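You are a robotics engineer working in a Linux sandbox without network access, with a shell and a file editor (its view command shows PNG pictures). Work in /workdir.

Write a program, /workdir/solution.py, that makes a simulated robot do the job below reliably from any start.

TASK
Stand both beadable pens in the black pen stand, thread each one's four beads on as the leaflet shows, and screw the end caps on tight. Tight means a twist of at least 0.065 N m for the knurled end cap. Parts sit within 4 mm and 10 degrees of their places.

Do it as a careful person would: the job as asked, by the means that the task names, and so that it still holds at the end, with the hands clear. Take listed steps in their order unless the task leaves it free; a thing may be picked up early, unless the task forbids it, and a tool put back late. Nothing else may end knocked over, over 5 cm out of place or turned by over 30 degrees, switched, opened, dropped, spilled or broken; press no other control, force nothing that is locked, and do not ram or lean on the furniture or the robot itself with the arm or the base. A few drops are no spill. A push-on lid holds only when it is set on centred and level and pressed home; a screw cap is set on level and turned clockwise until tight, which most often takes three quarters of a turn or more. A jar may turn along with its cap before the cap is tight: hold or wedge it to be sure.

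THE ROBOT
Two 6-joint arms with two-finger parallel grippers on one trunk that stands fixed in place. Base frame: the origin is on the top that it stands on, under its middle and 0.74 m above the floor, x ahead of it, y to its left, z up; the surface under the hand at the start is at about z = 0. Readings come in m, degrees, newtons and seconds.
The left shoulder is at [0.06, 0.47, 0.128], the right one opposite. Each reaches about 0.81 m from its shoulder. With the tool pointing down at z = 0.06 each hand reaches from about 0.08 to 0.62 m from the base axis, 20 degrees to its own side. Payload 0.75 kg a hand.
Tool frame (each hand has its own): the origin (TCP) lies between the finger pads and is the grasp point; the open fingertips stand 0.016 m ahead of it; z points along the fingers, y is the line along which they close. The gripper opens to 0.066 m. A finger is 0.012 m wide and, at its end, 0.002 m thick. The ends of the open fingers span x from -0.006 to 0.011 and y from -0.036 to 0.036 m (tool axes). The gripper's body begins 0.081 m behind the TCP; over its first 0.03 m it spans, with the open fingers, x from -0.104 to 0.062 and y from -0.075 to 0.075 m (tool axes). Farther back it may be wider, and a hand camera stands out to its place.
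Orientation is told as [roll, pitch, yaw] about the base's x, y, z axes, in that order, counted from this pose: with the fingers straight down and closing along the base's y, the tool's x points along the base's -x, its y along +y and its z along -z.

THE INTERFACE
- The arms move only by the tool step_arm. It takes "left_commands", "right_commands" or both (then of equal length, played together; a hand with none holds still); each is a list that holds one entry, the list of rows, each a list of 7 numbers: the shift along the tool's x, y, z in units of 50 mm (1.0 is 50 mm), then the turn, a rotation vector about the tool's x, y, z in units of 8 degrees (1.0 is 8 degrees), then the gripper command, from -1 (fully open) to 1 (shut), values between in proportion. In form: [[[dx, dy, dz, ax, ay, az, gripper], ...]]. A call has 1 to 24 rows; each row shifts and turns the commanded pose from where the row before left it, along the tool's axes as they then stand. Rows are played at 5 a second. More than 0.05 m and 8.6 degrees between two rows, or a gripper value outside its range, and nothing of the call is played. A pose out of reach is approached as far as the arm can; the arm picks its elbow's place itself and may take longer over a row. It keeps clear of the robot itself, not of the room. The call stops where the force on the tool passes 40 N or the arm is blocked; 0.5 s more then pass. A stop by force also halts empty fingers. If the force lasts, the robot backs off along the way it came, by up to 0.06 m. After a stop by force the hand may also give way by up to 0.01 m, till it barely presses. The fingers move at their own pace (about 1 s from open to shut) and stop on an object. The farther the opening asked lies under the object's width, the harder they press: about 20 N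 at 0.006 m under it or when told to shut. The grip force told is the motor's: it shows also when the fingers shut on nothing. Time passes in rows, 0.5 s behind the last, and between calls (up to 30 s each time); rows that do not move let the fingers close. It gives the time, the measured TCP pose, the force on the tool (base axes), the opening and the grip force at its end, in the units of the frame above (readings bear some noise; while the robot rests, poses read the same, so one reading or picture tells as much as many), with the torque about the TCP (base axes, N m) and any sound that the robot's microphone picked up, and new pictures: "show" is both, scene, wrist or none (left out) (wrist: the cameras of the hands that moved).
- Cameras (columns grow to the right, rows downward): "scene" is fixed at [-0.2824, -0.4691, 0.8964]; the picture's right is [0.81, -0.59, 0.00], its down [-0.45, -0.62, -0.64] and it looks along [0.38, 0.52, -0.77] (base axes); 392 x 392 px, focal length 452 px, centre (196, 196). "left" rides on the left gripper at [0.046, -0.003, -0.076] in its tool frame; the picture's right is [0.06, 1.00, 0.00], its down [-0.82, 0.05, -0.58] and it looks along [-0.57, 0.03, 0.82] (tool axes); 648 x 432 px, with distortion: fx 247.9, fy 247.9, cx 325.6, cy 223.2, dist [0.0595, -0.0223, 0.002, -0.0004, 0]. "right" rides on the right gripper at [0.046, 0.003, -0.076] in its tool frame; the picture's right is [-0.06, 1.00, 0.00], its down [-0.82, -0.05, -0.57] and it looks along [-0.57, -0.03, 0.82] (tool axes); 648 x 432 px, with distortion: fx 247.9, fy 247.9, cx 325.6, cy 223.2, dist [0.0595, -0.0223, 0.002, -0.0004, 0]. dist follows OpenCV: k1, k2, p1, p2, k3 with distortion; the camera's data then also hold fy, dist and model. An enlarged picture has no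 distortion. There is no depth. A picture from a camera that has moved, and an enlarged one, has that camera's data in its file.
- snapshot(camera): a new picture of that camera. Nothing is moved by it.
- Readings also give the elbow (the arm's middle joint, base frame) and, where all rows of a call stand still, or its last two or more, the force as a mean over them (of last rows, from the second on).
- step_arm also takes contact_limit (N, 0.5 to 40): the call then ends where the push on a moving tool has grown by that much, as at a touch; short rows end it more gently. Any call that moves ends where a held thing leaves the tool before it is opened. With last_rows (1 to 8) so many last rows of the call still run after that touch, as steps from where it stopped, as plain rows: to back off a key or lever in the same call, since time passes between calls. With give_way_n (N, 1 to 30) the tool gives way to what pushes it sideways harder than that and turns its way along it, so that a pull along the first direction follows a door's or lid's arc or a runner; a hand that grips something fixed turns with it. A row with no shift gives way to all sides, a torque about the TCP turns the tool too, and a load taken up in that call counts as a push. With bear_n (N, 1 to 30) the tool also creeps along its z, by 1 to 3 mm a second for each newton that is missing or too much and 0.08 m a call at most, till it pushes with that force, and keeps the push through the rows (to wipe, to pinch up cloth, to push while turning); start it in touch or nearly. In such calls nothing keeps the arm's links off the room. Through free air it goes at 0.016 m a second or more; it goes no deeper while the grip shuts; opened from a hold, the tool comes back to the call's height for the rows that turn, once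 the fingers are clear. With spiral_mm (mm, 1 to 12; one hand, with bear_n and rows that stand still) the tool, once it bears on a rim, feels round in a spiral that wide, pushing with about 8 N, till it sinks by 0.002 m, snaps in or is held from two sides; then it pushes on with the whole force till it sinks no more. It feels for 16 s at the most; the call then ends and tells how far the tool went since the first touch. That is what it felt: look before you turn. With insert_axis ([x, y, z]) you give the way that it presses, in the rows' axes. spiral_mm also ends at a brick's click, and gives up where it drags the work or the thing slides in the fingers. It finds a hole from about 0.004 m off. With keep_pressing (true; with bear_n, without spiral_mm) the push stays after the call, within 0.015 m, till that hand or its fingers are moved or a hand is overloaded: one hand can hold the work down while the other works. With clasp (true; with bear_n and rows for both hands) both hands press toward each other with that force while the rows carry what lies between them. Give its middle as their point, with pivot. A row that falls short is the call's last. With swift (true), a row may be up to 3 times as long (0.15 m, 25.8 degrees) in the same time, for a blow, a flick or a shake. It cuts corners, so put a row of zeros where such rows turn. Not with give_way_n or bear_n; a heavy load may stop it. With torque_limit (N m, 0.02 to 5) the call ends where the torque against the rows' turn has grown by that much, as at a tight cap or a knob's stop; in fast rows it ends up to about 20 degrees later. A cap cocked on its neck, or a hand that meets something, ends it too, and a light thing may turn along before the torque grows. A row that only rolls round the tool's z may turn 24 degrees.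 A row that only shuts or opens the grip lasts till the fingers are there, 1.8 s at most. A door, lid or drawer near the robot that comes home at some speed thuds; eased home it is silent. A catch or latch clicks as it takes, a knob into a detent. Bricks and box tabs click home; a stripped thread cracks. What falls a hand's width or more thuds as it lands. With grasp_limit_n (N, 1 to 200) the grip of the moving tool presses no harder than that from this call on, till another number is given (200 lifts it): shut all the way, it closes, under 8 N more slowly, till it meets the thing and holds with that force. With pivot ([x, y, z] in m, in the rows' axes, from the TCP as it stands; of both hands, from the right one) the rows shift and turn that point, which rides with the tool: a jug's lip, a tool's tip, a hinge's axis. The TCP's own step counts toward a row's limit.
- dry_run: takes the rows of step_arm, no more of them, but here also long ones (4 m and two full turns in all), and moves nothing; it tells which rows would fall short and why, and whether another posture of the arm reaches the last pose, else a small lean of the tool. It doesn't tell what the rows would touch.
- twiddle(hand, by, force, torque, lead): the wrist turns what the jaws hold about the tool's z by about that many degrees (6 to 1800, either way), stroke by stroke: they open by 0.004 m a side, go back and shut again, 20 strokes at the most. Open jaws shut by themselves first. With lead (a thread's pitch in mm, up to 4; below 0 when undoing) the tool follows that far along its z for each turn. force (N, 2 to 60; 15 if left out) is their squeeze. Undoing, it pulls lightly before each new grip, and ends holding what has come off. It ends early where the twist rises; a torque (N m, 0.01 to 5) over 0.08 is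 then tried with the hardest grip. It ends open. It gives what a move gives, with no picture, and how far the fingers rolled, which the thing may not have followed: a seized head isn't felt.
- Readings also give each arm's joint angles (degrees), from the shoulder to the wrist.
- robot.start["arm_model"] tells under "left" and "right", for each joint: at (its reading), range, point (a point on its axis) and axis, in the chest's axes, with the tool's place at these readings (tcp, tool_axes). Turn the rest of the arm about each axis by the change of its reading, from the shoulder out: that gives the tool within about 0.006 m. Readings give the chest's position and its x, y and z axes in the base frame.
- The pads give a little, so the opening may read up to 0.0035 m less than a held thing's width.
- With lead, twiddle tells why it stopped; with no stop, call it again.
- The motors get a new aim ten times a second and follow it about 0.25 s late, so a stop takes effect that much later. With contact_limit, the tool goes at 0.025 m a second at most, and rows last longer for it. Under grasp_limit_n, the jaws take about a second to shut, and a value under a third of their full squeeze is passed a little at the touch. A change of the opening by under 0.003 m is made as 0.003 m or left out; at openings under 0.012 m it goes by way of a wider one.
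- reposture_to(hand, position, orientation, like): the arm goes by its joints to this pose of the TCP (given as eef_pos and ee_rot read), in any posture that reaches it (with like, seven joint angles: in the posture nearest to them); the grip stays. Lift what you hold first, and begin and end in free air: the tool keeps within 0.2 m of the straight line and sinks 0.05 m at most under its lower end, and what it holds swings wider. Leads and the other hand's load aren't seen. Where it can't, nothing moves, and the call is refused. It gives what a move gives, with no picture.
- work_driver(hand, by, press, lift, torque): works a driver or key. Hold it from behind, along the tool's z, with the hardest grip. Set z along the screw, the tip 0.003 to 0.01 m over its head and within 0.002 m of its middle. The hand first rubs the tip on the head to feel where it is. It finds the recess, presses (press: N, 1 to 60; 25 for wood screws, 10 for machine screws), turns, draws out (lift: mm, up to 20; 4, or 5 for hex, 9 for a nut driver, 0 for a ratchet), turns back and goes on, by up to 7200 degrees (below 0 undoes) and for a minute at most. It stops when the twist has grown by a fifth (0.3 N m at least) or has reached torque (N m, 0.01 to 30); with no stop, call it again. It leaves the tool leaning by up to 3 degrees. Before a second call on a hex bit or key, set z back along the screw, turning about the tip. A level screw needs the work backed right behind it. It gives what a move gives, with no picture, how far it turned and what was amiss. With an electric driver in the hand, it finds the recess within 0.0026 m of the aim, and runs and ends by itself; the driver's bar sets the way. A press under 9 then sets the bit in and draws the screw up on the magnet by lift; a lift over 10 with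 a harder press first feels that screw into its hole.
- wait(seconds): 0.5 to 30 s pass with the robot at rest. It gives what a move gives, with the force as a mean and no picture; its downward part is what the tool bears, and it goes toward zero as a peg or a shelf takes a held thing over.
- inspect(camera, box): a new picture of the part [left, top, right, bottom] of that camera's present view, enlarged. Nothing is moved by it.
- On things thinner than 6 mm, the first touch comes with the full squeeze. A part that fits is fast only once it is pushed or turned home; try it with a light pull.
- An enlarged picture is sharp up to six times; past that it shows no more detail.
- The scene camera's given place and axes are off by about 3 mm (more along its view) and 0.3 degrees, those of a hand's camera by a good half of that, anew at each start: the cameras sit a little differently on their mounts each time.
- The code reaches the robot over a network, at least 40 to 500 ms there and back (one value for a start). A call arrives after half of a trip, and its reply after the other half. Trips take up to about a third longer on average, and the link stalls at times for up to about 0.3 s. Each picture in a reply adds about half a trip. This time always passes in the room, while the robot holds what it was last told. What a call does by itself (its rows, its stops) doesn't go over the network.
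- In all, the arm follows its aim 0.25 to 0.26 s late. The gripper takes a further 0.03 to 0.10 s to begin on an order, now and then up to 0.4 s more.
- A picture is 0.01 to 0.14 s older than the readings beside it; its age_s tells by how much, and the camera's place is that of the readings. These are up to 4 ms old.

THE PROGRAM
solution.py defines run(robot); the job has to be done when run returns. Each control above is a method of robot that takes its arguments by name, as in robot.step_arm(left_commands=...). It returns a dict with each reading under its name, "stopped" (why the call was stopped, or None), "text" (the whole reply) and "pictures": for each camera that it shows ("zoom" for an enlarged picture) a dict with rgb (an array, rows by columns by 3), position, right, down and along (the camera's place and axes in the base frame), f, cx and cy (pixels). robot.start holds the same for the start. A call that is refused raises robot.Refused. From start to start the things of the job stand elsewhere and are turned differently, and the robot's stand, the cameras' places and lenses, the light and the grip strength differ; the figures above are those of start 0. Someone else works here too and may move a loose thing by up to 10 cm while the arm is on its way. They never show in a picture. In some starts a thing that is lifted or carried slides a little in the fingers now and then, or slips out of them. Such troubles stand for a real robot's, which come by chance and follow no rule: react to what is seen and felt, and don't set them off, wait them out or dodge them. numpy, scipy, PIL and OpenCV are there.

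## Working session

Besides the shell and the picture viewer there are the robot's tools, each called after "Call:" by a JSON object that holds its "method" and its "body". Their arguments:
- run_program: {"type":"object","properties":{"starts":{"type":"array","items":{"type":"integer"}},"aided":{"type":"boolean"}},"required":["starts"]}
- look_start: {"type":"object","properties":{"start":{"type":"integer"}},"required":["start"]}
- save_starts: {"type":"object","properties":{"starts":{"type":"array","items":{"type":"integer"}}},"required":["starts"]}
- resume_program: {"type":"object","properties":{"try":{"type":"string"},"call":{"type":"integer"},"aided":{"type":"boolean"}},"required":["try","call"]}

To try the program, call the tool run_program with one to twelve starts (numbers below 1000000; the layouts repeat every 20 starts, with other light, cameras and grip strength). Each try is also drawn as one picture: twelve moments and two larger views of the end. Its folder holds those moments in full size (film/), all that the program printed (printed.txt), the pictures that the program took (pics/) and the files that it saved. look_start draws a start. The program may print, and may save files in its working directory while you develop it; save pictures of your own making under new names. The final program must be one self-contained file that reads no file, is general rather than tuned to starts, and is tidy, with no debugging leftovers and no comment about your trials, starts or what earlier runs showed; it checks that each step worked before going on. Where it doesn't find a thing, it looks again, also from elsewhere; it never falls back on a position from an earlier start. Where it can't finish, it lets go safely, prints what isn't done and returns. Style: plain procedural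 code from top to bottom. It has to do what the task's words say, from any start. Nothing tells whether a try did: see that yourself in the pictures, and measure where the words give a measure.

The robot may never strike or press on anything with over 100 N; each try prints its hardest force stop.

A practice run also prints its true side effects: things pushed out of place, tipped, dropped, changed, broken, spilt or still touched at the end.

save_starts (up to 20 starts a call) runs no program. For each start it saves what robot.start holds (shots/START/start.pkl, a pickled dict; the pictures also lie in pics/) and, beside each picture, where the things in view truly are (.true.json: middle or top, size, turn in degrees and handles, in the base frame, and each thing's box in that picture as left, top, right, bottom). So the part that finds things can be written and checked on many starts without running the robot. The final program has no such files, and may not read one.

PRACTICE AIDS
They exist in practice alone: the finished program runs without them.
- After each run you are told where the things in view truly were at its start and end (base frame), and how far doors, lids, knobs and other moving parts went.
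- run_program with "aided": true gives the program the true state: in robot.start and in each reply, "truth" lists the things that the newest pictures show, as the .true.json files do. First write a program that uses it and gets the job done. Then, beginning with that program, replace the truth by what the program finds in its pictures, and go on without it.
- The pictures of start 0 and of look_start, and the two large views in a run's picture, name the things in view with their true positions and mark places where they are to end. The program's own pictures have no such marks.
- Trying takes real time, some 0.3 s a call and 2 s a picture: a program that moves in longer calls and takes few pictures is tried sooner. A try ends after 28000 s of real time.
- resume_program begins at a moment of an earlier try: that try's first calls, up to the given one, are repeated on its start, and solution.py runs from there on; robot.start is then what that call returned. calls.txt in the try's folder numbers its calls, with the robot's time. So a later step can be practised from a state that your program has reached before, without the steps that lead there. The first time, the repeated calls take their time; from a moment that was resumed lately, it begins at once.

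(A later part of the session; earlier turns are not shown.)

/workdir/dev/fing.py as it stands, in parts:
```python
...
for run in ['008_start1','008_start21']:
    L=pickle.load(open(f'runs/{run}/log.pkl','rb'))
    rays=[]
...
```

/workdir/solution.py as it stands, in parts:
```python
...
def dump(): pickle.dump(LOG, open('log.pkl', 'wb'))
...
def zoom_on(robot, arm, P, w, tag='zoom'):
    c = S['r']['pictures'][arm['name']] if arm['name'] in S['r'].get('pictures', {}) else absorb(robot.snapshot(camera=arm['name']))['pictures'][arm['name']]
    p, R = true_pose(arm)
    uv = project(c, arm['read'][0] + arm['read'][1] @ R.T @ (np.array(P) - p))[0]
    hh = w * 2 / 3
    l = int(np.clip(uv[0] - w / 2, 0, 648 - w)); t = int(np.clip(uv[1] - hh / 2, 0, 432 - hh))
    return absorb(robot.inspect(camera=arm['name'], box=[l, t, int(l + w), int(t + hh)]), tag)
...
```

View /workdir/tmp/m.png

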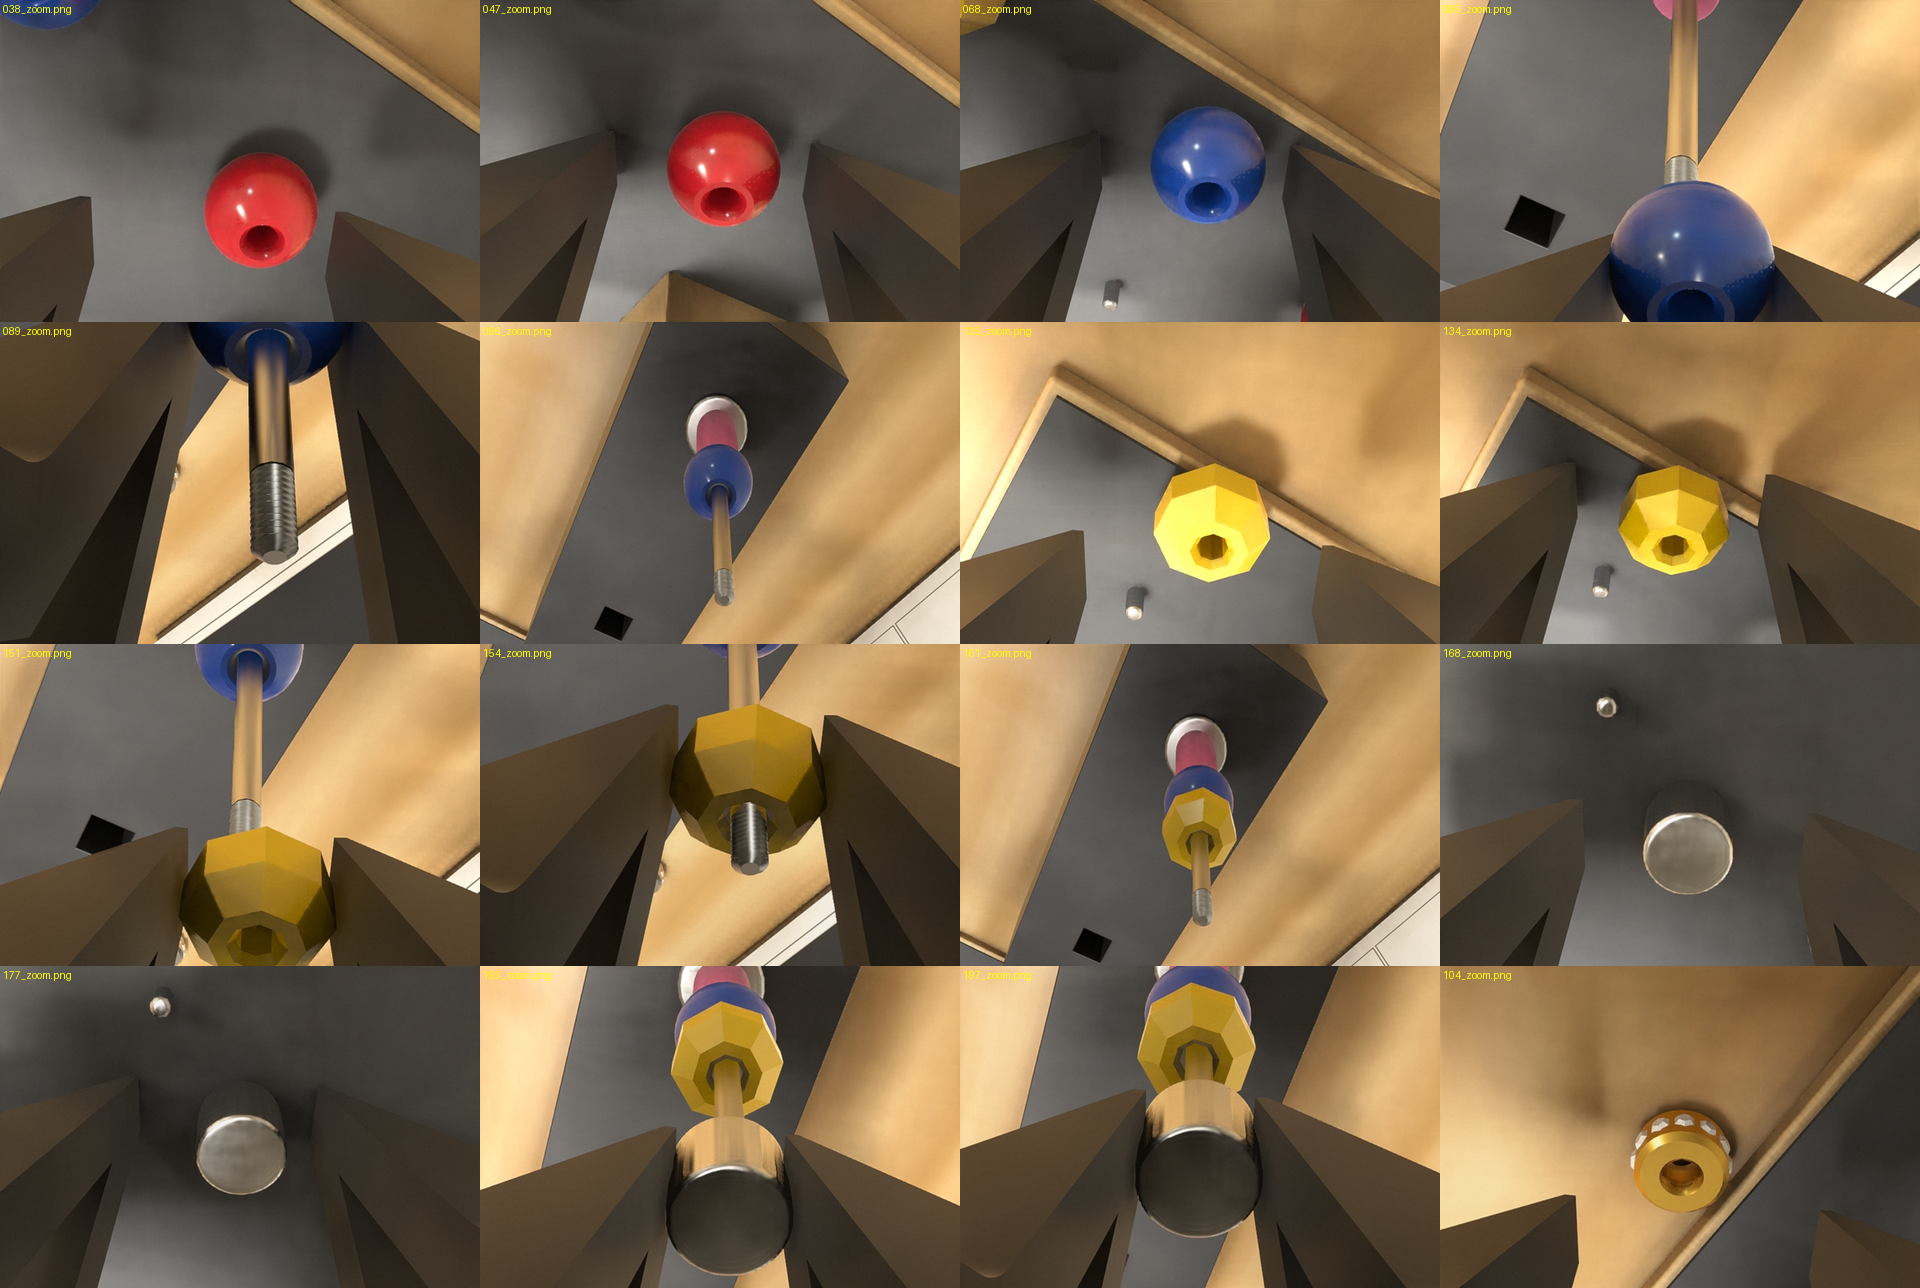

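```bash
mkdir -p /workdir/dev/src; cd /workdir/dev; cat > src/10_core.py <<'E'
import cv2
import numpy as np
from scipy.optimize import least_squares
from scipy.spatial.transform import Rotation

rad, deg = np.radians, np.degrees
X, Y, Z = np.eye(3)
MM = 0.001

# Geometry. A pose is a pair (position, rotation matrix).

DOWN = np.diag([-1.0, 1.0, -1.0])


def norm(v):
    return np.sqrt(np.square(v).sum(-1))


def unit(v):
    return v / (norm(v)[..., None] + 1e-12)


def turn(vector):
    return cv2.Rodrigues(np.asarray(vector, float))[0]


def turn_of(R):
    return Rotation.from_matrix(R).as_rotvec()


def turn_between(a, b):
    """The least turn that takes direction a to direction b."""
    pivot = np.cross(a, b) + 1e-9 * X
    return turn(unit(pivot) * np.arctan2(norm(pivot), a @ b))


def angle_between(a, b):
    return deg(np.arccos(np.clip(a @ b, -1, 1)))


def compose(a, b):
    return a[0] + a[1] @ b[0], a[1] @ b[1]


def inverse(pose):
    return -pose[1].T @ pose[0], pose[1].T


def shifted(pose, shift):
    return pose[0] + shift, pose[1]


def changed(pose, change):
    return pose[0] + change[:3], turn(change[3:]) @ pose[1]


def change_between(a, b):
    return np.r_[b[0] - a[0], turn_of(b[1] @ a[1].T)]


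def level_pose(x, y, z, yaw):
    return np.array([x, y, z]), turn(Z * yaw)


def tool_turn(yaw, pitch):
    """The tool's rotation; with both angles at 0 degrees the fingers point down."""
    return turn(Z * rad(yaw)) @ turn(Y * rad(pitch)) @ DOWN


# Arms. Joint angles go waist, shoulder, elbow, forearm roll, wrist pitch, wrist roll.

JOINTS = [0, 1, 3, 4, 5, 6]
FLANGE = np.array([[0.0, 0, 1], [0, 1, 0], [-1, 0, 0]])
CRANK = np.arctan(0.2)
SLACK = rad([0.3, 0.55, 0.5, 0.15, 0.12, 0.2])
FULL_OPENING = 66 * MM


def new_arm(robot, name):
    model = robot.start["arm_model"][name]
    points = np.array(model["point"])
    side = -np.sign(model["axis"][0][2])
    signs = np.array([-side, 1, 1, -side, 1, -side])
    arm = {
        "name": name,
        "side": side,
        "shoulder": points[1] + robot.start["chest position"],
        "upper": norm(points[3] - points[1]),
        "fore": norm(points[5] - points[3]),
        "hand": norm(model["tcp"] - points[5]),
        "limits": np.sort(rad(model["range"])[JOINTS] * signs[:, None]),
        "offset": np.zeros(6),
        "flex": np.zeros(6),
        "mount": np.zeros(6),
        "slack": SLACK.copy(),
        "way": np.zeros(6),
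        "grip": -1.0,
        "load": None,
    }
    take_readings(arm, robot.start)
    arm["aim"] = arm["q"]
    return arm


def links(arm, q):
    """The elbow, the wrist, the tool's pose and the six joint axes."""
    waist = turn(Z * q[0])
    elbow = arm["shoulder"] + waist @ turn(Y * (q[1] + CRANK)) @ Z * arm["upper"]
    fore = waist @ turn(Y * (q[1] + q[2] - np.pi / 2))
    wrist = elbow + fore[:, 0] * arm["fore"]
    rolled = fore @ turn(X * q[3])
    R = rolled @ turn(Y * q[4]) @ turn(X * q[5]) @ FLANGE
    axes = np.array([Z, waist[:, 1], waist[:, 1], fore[:, 0], rolled[:, 1], R[:, 2]])
    return elbow, wrist, (wrist + R[:, 2] * arm["hand"], R), axes


def pose_at(arm, q):
    return links(arm, q)[2]


def joints_for(arm, pose):
    """Joint angles for a pose of the tool; out of reach the elbow comes out straight."""
    p, R = pose
    reach = p - R[:, 2] * arm["hand"] - arm["shoulder"]
    a, b, d = arm["upper"], arm["fore"], norm(reach)
    inner = np.arccos(np.clip([(a * a + d * d - b * b) / (2 * a * d), (a * a + b * b - d * d) / (2 * a * b)], -1, 1))
    waist = np.arctan2(reach[1], reach[0])
    shoulder = np.arctan2(norm(reach[:2]), reach[2]) - inner[0] - CRANK
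    elbow = np.pi - inner[1] + CRANK
    M = (turn(Z * waist) @ turn(Y * (shoulder + elbow - np.pi / 2))).T @ R @ FLANGE.T
    wrist = np.arctan2(M[1, 0], -M[2, 0]), np.arccos(np.clip(M[0, 0], -1, 1)), np.arctan2(M[0, 1], M[0, 2])
    return np.array([waist, shoulder, elbow, *wrist])


def weight_on_joints(arm, q):
    """Roughly the torque, in N m, that the arm's own weight puts on each joint."""
    elbow, wrist, (p, R), axes = links(arm, q)
    centres = np.array([(arm["shoulder"] + elbow) / 2, (elbow + wrist) / 2, p - R @ [0.012, 0, 0.11]])
    pivots = np.array([arm["shoulder"], arm["shoulder"], elbow, wrist, wrist, wrist])
    newtons = np.array([[0, 0, 0], [8, 7, 8], [0, 7, 8], [0, 0, 8], [0, 0, 8], [0, 0, 8]])
    levers = newtons @ centres - newtons.sum(1)[:, None] * pivots
    return (np.cross(levers, -Z) * axes).sum(1)


def reading_error(arm, q):
    return arm["offset"] + arm["flex"] * weight_on_joints(arm, q)


def true_joints(arm):
    return arm["q"] + reading_error(arm, arm["q"])


def tool_pose(arm):
    return pose_at(arm, true_joints(arm))


def take_readings(arm, reply):
    name = arm["name"]
    R = Rotation.from_euler("xyz", reply[name + "_ee_rot"], degrees=True).as_matrix() @ DOWN
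    arm["read"] = np.array(reply[name + "_eef_pos"]), R
    arm["q"] = joints_for(arm, arm["read"])
    arm["width"] = reply[name + "_grip_width"]
    arm["force"] = np.array(reply[name + "_force"])


def play(robot, arm, aims, **options):
    """Sends the aims as rows; gives why they were stopped, or None."""
    poses = [pose_at(arm, q) for q in [arm["aim"], *aims]]
    moves = [compose(inverse(a), b) for a, b in zip(poses, poses[1:])]
    rows = [[*map(float, p / 0.05), *map(float, deg(turn_of(R)) / 8), arm["grip"]] for p, R in moves]
    arm["aim"] = aims[-1]
    for first in range(0, len(rows), 24):
        reply = robot.step_arm(**{arm["name"] + "_commands": [rows[first:first + 24]]}, **options)
        take_readings(arm, reply)
        if reply["stopped"] or "now the measured one" in reply["text"]:
            arm["aim"], arm["way"] = arm["q"], np.zeros(6)
            return reply["stopped"] or "out of reach"
    return None


def steps_between(arm, a, b, stride):
    """Even steps from joint angles a to b, each short enough for one row."""
    count = 1
    while True:
        path = np.linspace(a, b, count + 1)
        poses = [pose_at(arm, q) for q in path]
        changes = np.array([change_between(u, v) for u, v in zip(poses, poses[1:])])
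        excess = max(norm(changes[:, :3]).max() / stride, norm(changes[:, 3:]).max() / rad(8))
        if excess <= 1:
            return list(path[1:])
        count = max(count + 1, int(count * excess))


def drive(robot, arm, stations, stride=0.035, **options):
    """Moves through true joint angles. Each joint's aim leads it by the slack that its friction takes."""
    last = true_joints(arm)
    rest = arm["aim"] - arm["q"] - arm["slack"] * arm["way"]
    aims = [arm["aim"]]
    for q in stations:
        arm["way"] = np.where(np.abs(q - last) > rad(0.02), np.sign(q - last), arm["way"])
        aim = q - reading_error(arm, q - arm["offset"]) + rest + arm["slack"] * arm["way"]
        aims += steps_between(arm, aims[-1], aim, stride)
        last = q
    return play(robot, arm, aims[1:], **options)


def line_between(arm, start, goal):
    change = change_between(start, goal)
    count = int(norm(change[:3]) / 0.025) + 1
    return [joints_for(arm, changed(start, change * (k + 1) / count)) for k in range(count)]


def slide(robot, arm, goal, stride=0.02, **options):
    """Moves the tool to a pose along a straight line."""
    return drive(robot, arm, line_between(arm, tool_pose(arm), goal), stride, **options)


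def trim(robot, arm, point, target, within=0.6 * MM, tries=6):
    """Brings a point of the tool onto a target, by the joints with the finest step; gives what is left."""
    used = [1, 3, 4]
    for attempt in range(tries + 1):
        q = true_joints(arm)
        _, wrist, (p, R), axes = links(arm, q)
        error = target - (p + R @ point)
        if attempt == tries or (norm(error[:2]) < within and abs(error[2]) < 2 * within):
            return error
        sweeps = np.cross(axes[used], p + R @ point - [arm["shoulder"], wrist, wrist])
        turns = np.linalg.solve(sweeps.T, error)
        turns *= np.abs(turns) * norm(sweeps) > within * np.array([1.4, 0.6, 0.6])
        q[used] += 0.8 * np.clip(turns, -rad(2), rad(2))
        drive(robot, arm, [q])


def set_opening(robot, arm, opening, **options):
    arm["grip"] = float(1 - 2 * opening / FULL_OPENING)
    return play(robot, arm, [arm["aim"]], **options)
E
cat > harness.py <<'E'


# ---- development harness ----
import pickle as _pickle, time as _time
_LOG = []
def _strip(r):
    r = dict(r)
    if 'pictures' in r: r['pictures'] = {k: {a: b for a, b in c.items() if a != 'rgb'} | {'sum': int(c['rgb'][::7, ::7].sum())} for k, c in r['pictures'].items()}
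    return r
class _Logged:
    def __init__(s, robot): s._r = robot; s.start = robot.start; s.Refused = robot.Refused; s.last = robot.start; s.truth = {}; _LOG.append(('start', {}, _strip(robot.start), 0.0))
    def __getattr__(s, name):
        def call(**kw):
            r = getattr(s._r, name)(**kw); s.last = r
            _LOG.append((name, kw, _strip(r), _time.process_time())); return r
        return call
def note(*a): _LOG.append(('note', a, None, _time.process_time()))
_run = run
def run(robot):
    np.set_printoptions(precision=2, suppress=True, linewidth=200)
    try: _run(_Logged(robot))
    finally: _pickle.dump(_LOG, open('log.pkl', 'wb'))
E
cat > logs.py <<'E'
import pickle, glob, numpy as np, cv2, os
np.set_printoptions(precision=2, suppress=True, linewidth=200)
def load(run):
    """log entries with a 'file' for each picture"""
    d = run if os.path.isdir(run) else '/workdir/runs/' + run
    if os.path.exists(d + '/log2.pkl'): return pickle.load(open(d + '/log2.pkl', 'rb'))
    L = pickle.load(open(d + '/log.pkl', 'rb'))
    files = {int(cv2.imread(f)[::7, ::7].sum()): os.path.abspath(f) for f in sorted(glob.glob(d + '/pics/*.png'))}
    for e in L:
        if e[2]:
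            for c in e[2].get('pictures', {}).values(): c['file'] = files.get(c['sum'])
    pickle.dump(L, open(d + '/log2.pkl', 'wb'))
    return L
def filled(r):
    r = dict(r)
    if 'pictures' in r: r['pictures'] = {k: dict(c, rgb=cv2.imread(c['file'])[..., ::-1].copy()) for k, c in r['pictures'].items()}
    return r
def sheet(ims, out='/workdir/tmp/m.png', cols=3, w=None, labels=None):
    if w: ims = [cv2.resize(i, (w, int(i.shape[0] * w / i.shape[1])), interpolation=cv2.INTER_AREA if i.shape[1] > w else cv2.INTER_CUBIC) for i in ims]
    H = max(i.shape[0] for i in ims); W = max(i.shape[1] for i in ims)
    M = np.zeros((H * ((len(ims) + cols - 1) // cols), W * cols, 3), np.uint8)
    for k, i in enumerate(ims):
        i = np.clip(i, 0, 255).astype(np.uint8)
        if i.ndim == 2: i = np.dstack([i] * 3)
        M[k // cols * H:k // cols * H + i.shape[0], k % cols * W:k % cols * W + i.shape[1]] = i
        if labels:
            for j, line in enumerate(str(labels[k]).split('\n')):
                for th, c in ((2, (0, 0, 0)), (1, (255, 255, 0))): cv2.putText(M, line, (k % cols * W + 2, k // cols * H + 10 + 11 * j), 0, 0.36, c, th, cv2.LINE_AA)
    cv2.imwrite(out, M[..., ::-1])
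E
cat > exp16.py <<'E'

def shot(robot, arm, box=(0, 0, 648, 432), tag=''):
    note(tag, arm['name'], arm['q'].copy(), arm['read'], arm['width'])
    return robot.inspect(camera=arm['name'], box=list(box))
def tr(robot, name):
    for cam in ('left', 'scene', 'right'):
        for t in robot.snapshot(camera=cam)['truth']:
            if t['name'] == name: return t
def short(t): return t and (t['centre'], t['yaw'], t['tilt'])
def to(robot, L, P, R, G, line=True, fine=False, stride=0.02):
    pose = (P - R @ G, R)
    s = slide(robot, L, pose, stride) if line else drive(robot, L, [joints_for(L, pose)])
    if s: print('STOP', s[:70])
    if fine: print('  trim', trim(robot, L, G, P) * 1000)
def run(robot):
    L, R_ = new_arm(robot, 'left'), new_arm(robot, 'right')
    L['offset'] = rad([2.38, -0.07, -0.7, -5.24, -2.2, 0.01]) * np.array([-1, 1, 1, -1, 1, -1])
    G = np.array([0.003, 0, 0.010]); up = Z * 0.006
    to(robot, L, np.array([0.3, 0.42, 0.15]), tool_turn(0, -10), G, False)
    for w in (0.066, 0.045, 0.018, 0.0, 0.03):
        set_opening(robot, L, w); shot(robot, L, tag='finger')
    P = np.array([0.258, 0.185, 0.072]) + up + [0.003, -0.001, 0]; R = tool_turn(-90, 0)
    to(robot, L, P + Z * 0.13, R, G, False); to(robot, L, P + Z * 0.02, R, G); to(robot, L, P, R, G, fine=True)
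    set_opening(robot, L, 0, grasp_limit_n=15)
    to(robot, L, P + Z * 0.13, R, G)
    for b in ((0, 0, 648, 432), (216, 100, 432, 244)): shot(robot, L, b, 'held')
    to(robot, R_, np.array([0.2, -0.16, 0.26]), tool_turn(90, -80), G, False)
    for yaw in (-90, 0):
        to(robot, L, np.array([0.2, 0.06, 0.2]), tool_turn(yaw, 0), G, False)
        note('other', tool_pose(L), short(tr(robot, 'pink beadable pen')))
        for b in ((0, 0, 648, 432), (200, 0, 450, 166), (200, 100, 450, 266)): shot(robot, R_, b, 'side')
    to(robot, R_, np.array([0.2, -0.35, 0.3]), tool_turn(30, 0), G, False)
    hole = np.array([0.248, -0.017, 0.048]) + turn(Z * rad(4)) @ [0, 0.04, 0]
    for err in (7, 18, 38):
        t = tr(robot, 'pink beadable pen'); p, Rt = tool_pose(L)
        spin = t['yaw'] - deg(np.arctan2(-Rt[1, 0], -Rt[0, 0]))
        R = tool_turn(-86 + ((err - spin + 45) % 90 - 45), 0)
        to(robot, L, hole + Z * 0.09, R, G, False)
        p, Rt = tool_pose(L); g = Rt.T @ (tr(robot, 'pink beadable pen')['centre'] - p)
        to(robot, L, hole + Z * 0.072, R, g, fine=True)
        for z in (0.060, 0.050, 0.042):
            to(robot, L, hole + Z * z, R, g, stride=0.004)
            p, Rt = tool_pose(L)
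            print(err, z, L['force'], (p + Rt @ g - hole) * 1000, short(tr(robot, 'pink beadable pen')))
            if L['force'][2] > 10: break
        set_opening(robot, L, 0.016)
        print(' loose', short(tr(robot, 'pink beadable pen')), short(tr(robot, 'black pen stand')))
        to(robot, L, hole + Z * 0.032, R, G, fine=True)
        set_opening(robot, L, 0, grasp_limit_n=15)
        to(robot, L, hole + Z * 0.10, R, G)
E
cat src/10_core.py exp16.py harness.py > ../solution.py
```

```text
(no output)
```

Call:
{"method": "run_program", "body": {"starts": [1], "aided": true}}

```text
start 1: the program ran to its end; ended at 83 s after 94 calls; force stops 1, the hardest at 41 N; side effects: pen pink is still touched; picture: runs/016_start1/film.png
truly, at the start (base frame, m): black pen stand middle [0.248, -0.017, 0.024], turned 94.0 degrees; pink beadable pen middle [0.258, 0.185, 0.078], turned -90.0 degrees; purple round bead middle [0.156, -0.298, 0.008], turned 25.0 degrees; gold spacer bead middle [0.101, 0.202, 0.004], turned -1.0 degrees; red round bead middle [0.23, 0.237, 0.014], turned -86.0 degrees; teal beadable pen middle [0.258, -0.195, 0.078], turned -90.0 degrees; blue round bead middle [0.185, 0.254, 0.014], turned -121.0 degrees; yellow faceted bead middle [0.141, 0.261, 0.013], turned 75.0 degrees; silver spacer bead middle [0.299, -0.123, 0.004], turned 13.0 degrees; green round bead middle [0.264, -0.257, 0.014], turned 162.0 degrees; knurled end cap middle [0.159, 0.171, 0.013], turned 10.0 degrees; beaded pens leaflet middle [0.461, -0.016, 0.133], turned -94.0 degrees; bead board middle [0.2, 0.185, 0.025], turned -90.0 degrees; bead board middle [0.2, -0.195, 0.025], turned -90.0 degrees; pink t-shirt middle [0.462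, -0.461, 0.026], its own corners (two of the hem, then the upper outer ends) [[0.48, -0.468, 0.001], [0.446, -0.41, 0.001], [0.424, -0.374, 0.005], [0.529, -0.534, 0.001]], the middle of its top edge [0.461, -0.346, 0.001], 24% lying open
truly, at the end (base frame, m): black pen stand middle [0.248, -0.017, 0.024], turned 94.0 degrees; pink beadable pen middle [0.24, 0.023, 0.154], turned -150.0 degrees; purple round bead middle [0.156, -0.298, 0.008], turned 25.0 degrees; gold spacer bead middle [0.101, 0.202, 0.004], turned -1.0 degrees; white faceted bead middle [0.097, -0.284, 0.008], turned -39.0 degrees; red round bead middle [0.228, 0.237, 0.014], turned -86.0 degrees; teal beadable pen middle [0.258, -0.195, 0.078], turned -90.0 degrees; blue round bead middle [0.183, 0.254, 0.014], turned -121.0 degrees; yellow faceted bead middle [0.139, 0.261, 0.013], turned 75.0 degrees; silver spacer bead middle [0.299, -0.123, 0.004], turned 13.0 degrees; green round bead middle [0.264, -0.257, 0.014], turned 162.0 degrees; knurled end cap middle [0.157, 0.171, 0.013], turned 10.0 degrees; knurled end cap middle [0.112, -0.223, 0.013], turned 89.0 degrees; bead board middle [0.198, 0.185, 0.025], turned -90.0 degrees; beaded pens leaflet middle [0.461, -0.016, 0.133], turned -94.0 degrees; bead board middle [0.2, -0.195, 0.025], turned -90.0 degrees
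  trim [-0.02 -0.44 -0.85]
  trim [-0.08  0.56 -0.2 ]
7 0.06 [-0.3 -0.3  1. ] [ 0.68  0.26 60.18] ([0.246, 0.023, 0.108], -79.0, 1)
7 0.05 [ 0.4 -0.1  4.1] [-1.02 -1.68 52.37] ([0.244, 0.021, 0.1], -81.0, 2)
7 0.042 [ 0.9 -1.5  1.9] [-0.41 -0.96 41.26] ([0.244, 0.022, 0.089], -82.0, 1)
 loose ([0.244, 0.023, 0.076], -85.0, 0) ([0.248, -0.017, 0.024], 94.0, 0)
  trim [ 0.07 -0.58  0.06]
  trim [ 0.47 -0.24  1.11]
18 0.06 [ 0.3 -0.1  0.9] [-0.59 -1.31 60.63] ([0.245, 0.022, 0.109], -68.0, 2)
18 0.05 [-0.4 -0.6  8. ] [-0.33 -1.64 54.01] ([0.245, 0.022, 0.102], -68.0, 1)
18 0.042 [ 0.5 -2.  10.4] [ 0.43 -3.55 49.99] ([0.246, 0.02, 0.102], -74.0, 4)
 loose ([0.244, 0.023, 0.076], -86.0, 0) ([0.248, -0.017, 0.024], 94.0, 0)
  trim [ 0.19 -0.26  1.08]
  trim [0.44 0.09 0.91]
38 0.06 [ 1.  -1.4  0.6] [ 1.38  1.7  60.7 ] ([0.247, 0.025, 0.109], -139.0, 2)
38 0.05 [-0.8  0.   7.4] [ 0.2  -0.87 55.46] ([0.246, 0.022, 0.103], -138.0, 1)
38 0.042 [-1.2 -1.4 13.4] [-1.02 -4.14 50.54] ([0.244, 0.019, 0.103], -140.0, 4)
 loose ([0.247, 0.021, 0.103], -143.0, 3) ([0.248, -0.017, 0.024], 94.0, 0)
  trim [-6.39  0.05 -8.82]
```

```bash
cd /workdir/dev; python3 - <<'E'
from logs import *
L=load('016_start1')
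Z=[filled(e[2])['pictures']['zoom'] for e in L if e[0]=='inspect']
print([(z['f'],z['cx'],z['cy'],z['rgb'].shape) for z in Z[:7]])
g=lambda z:255*(z['rgb']/255.)**.7
sheet([g(Z[i]) for i in (0,1,4,3,5,6)],cols=2)
sheet([g(Z[i]) for i in (7,8,9,10,11,12)],'/workdir/tmp/m2.png',cols=3,w=540)
print([e[1][1:] for e in L if e[0]=='note' and e[1][0]=='other'])
E
```

```text
[(249.4, 325.1, 226.4, (436, 648, 3)), (249.4, 325.1, 226.4, (436, 648, 3)), (249.4, 325.1, 226.4, (436, 648, 3)), (249.4, 325.1, 226.4, (436, 648, 3)), (249.4, 325.1, 226.4, (436, 648, 3)), (249.4, 325.1, 226.4, (436, 648, 3)), (751.7, 328.4, 371.4, (436, 648, 3))]
[((array([0.2 , 0.06, 0.21]), array([[ 0.01,  1.  ,  0.01],
       [ 1.  , -0.01,  0.01],
       [ 0.01,  0.01, -1.  ]])), ([0.198, 0.058, 0.196], -90.0, 2)), ((array([0.2 , 0.06, 0.21]), array([[-1.  , -0.  , -0.01],
       [-0.  ,  1.  ,  0.01],
       [ 0.01,  0.01, -1.  ]])), ([0.2, 0.06, 0.197], 1.0, 3))]
```

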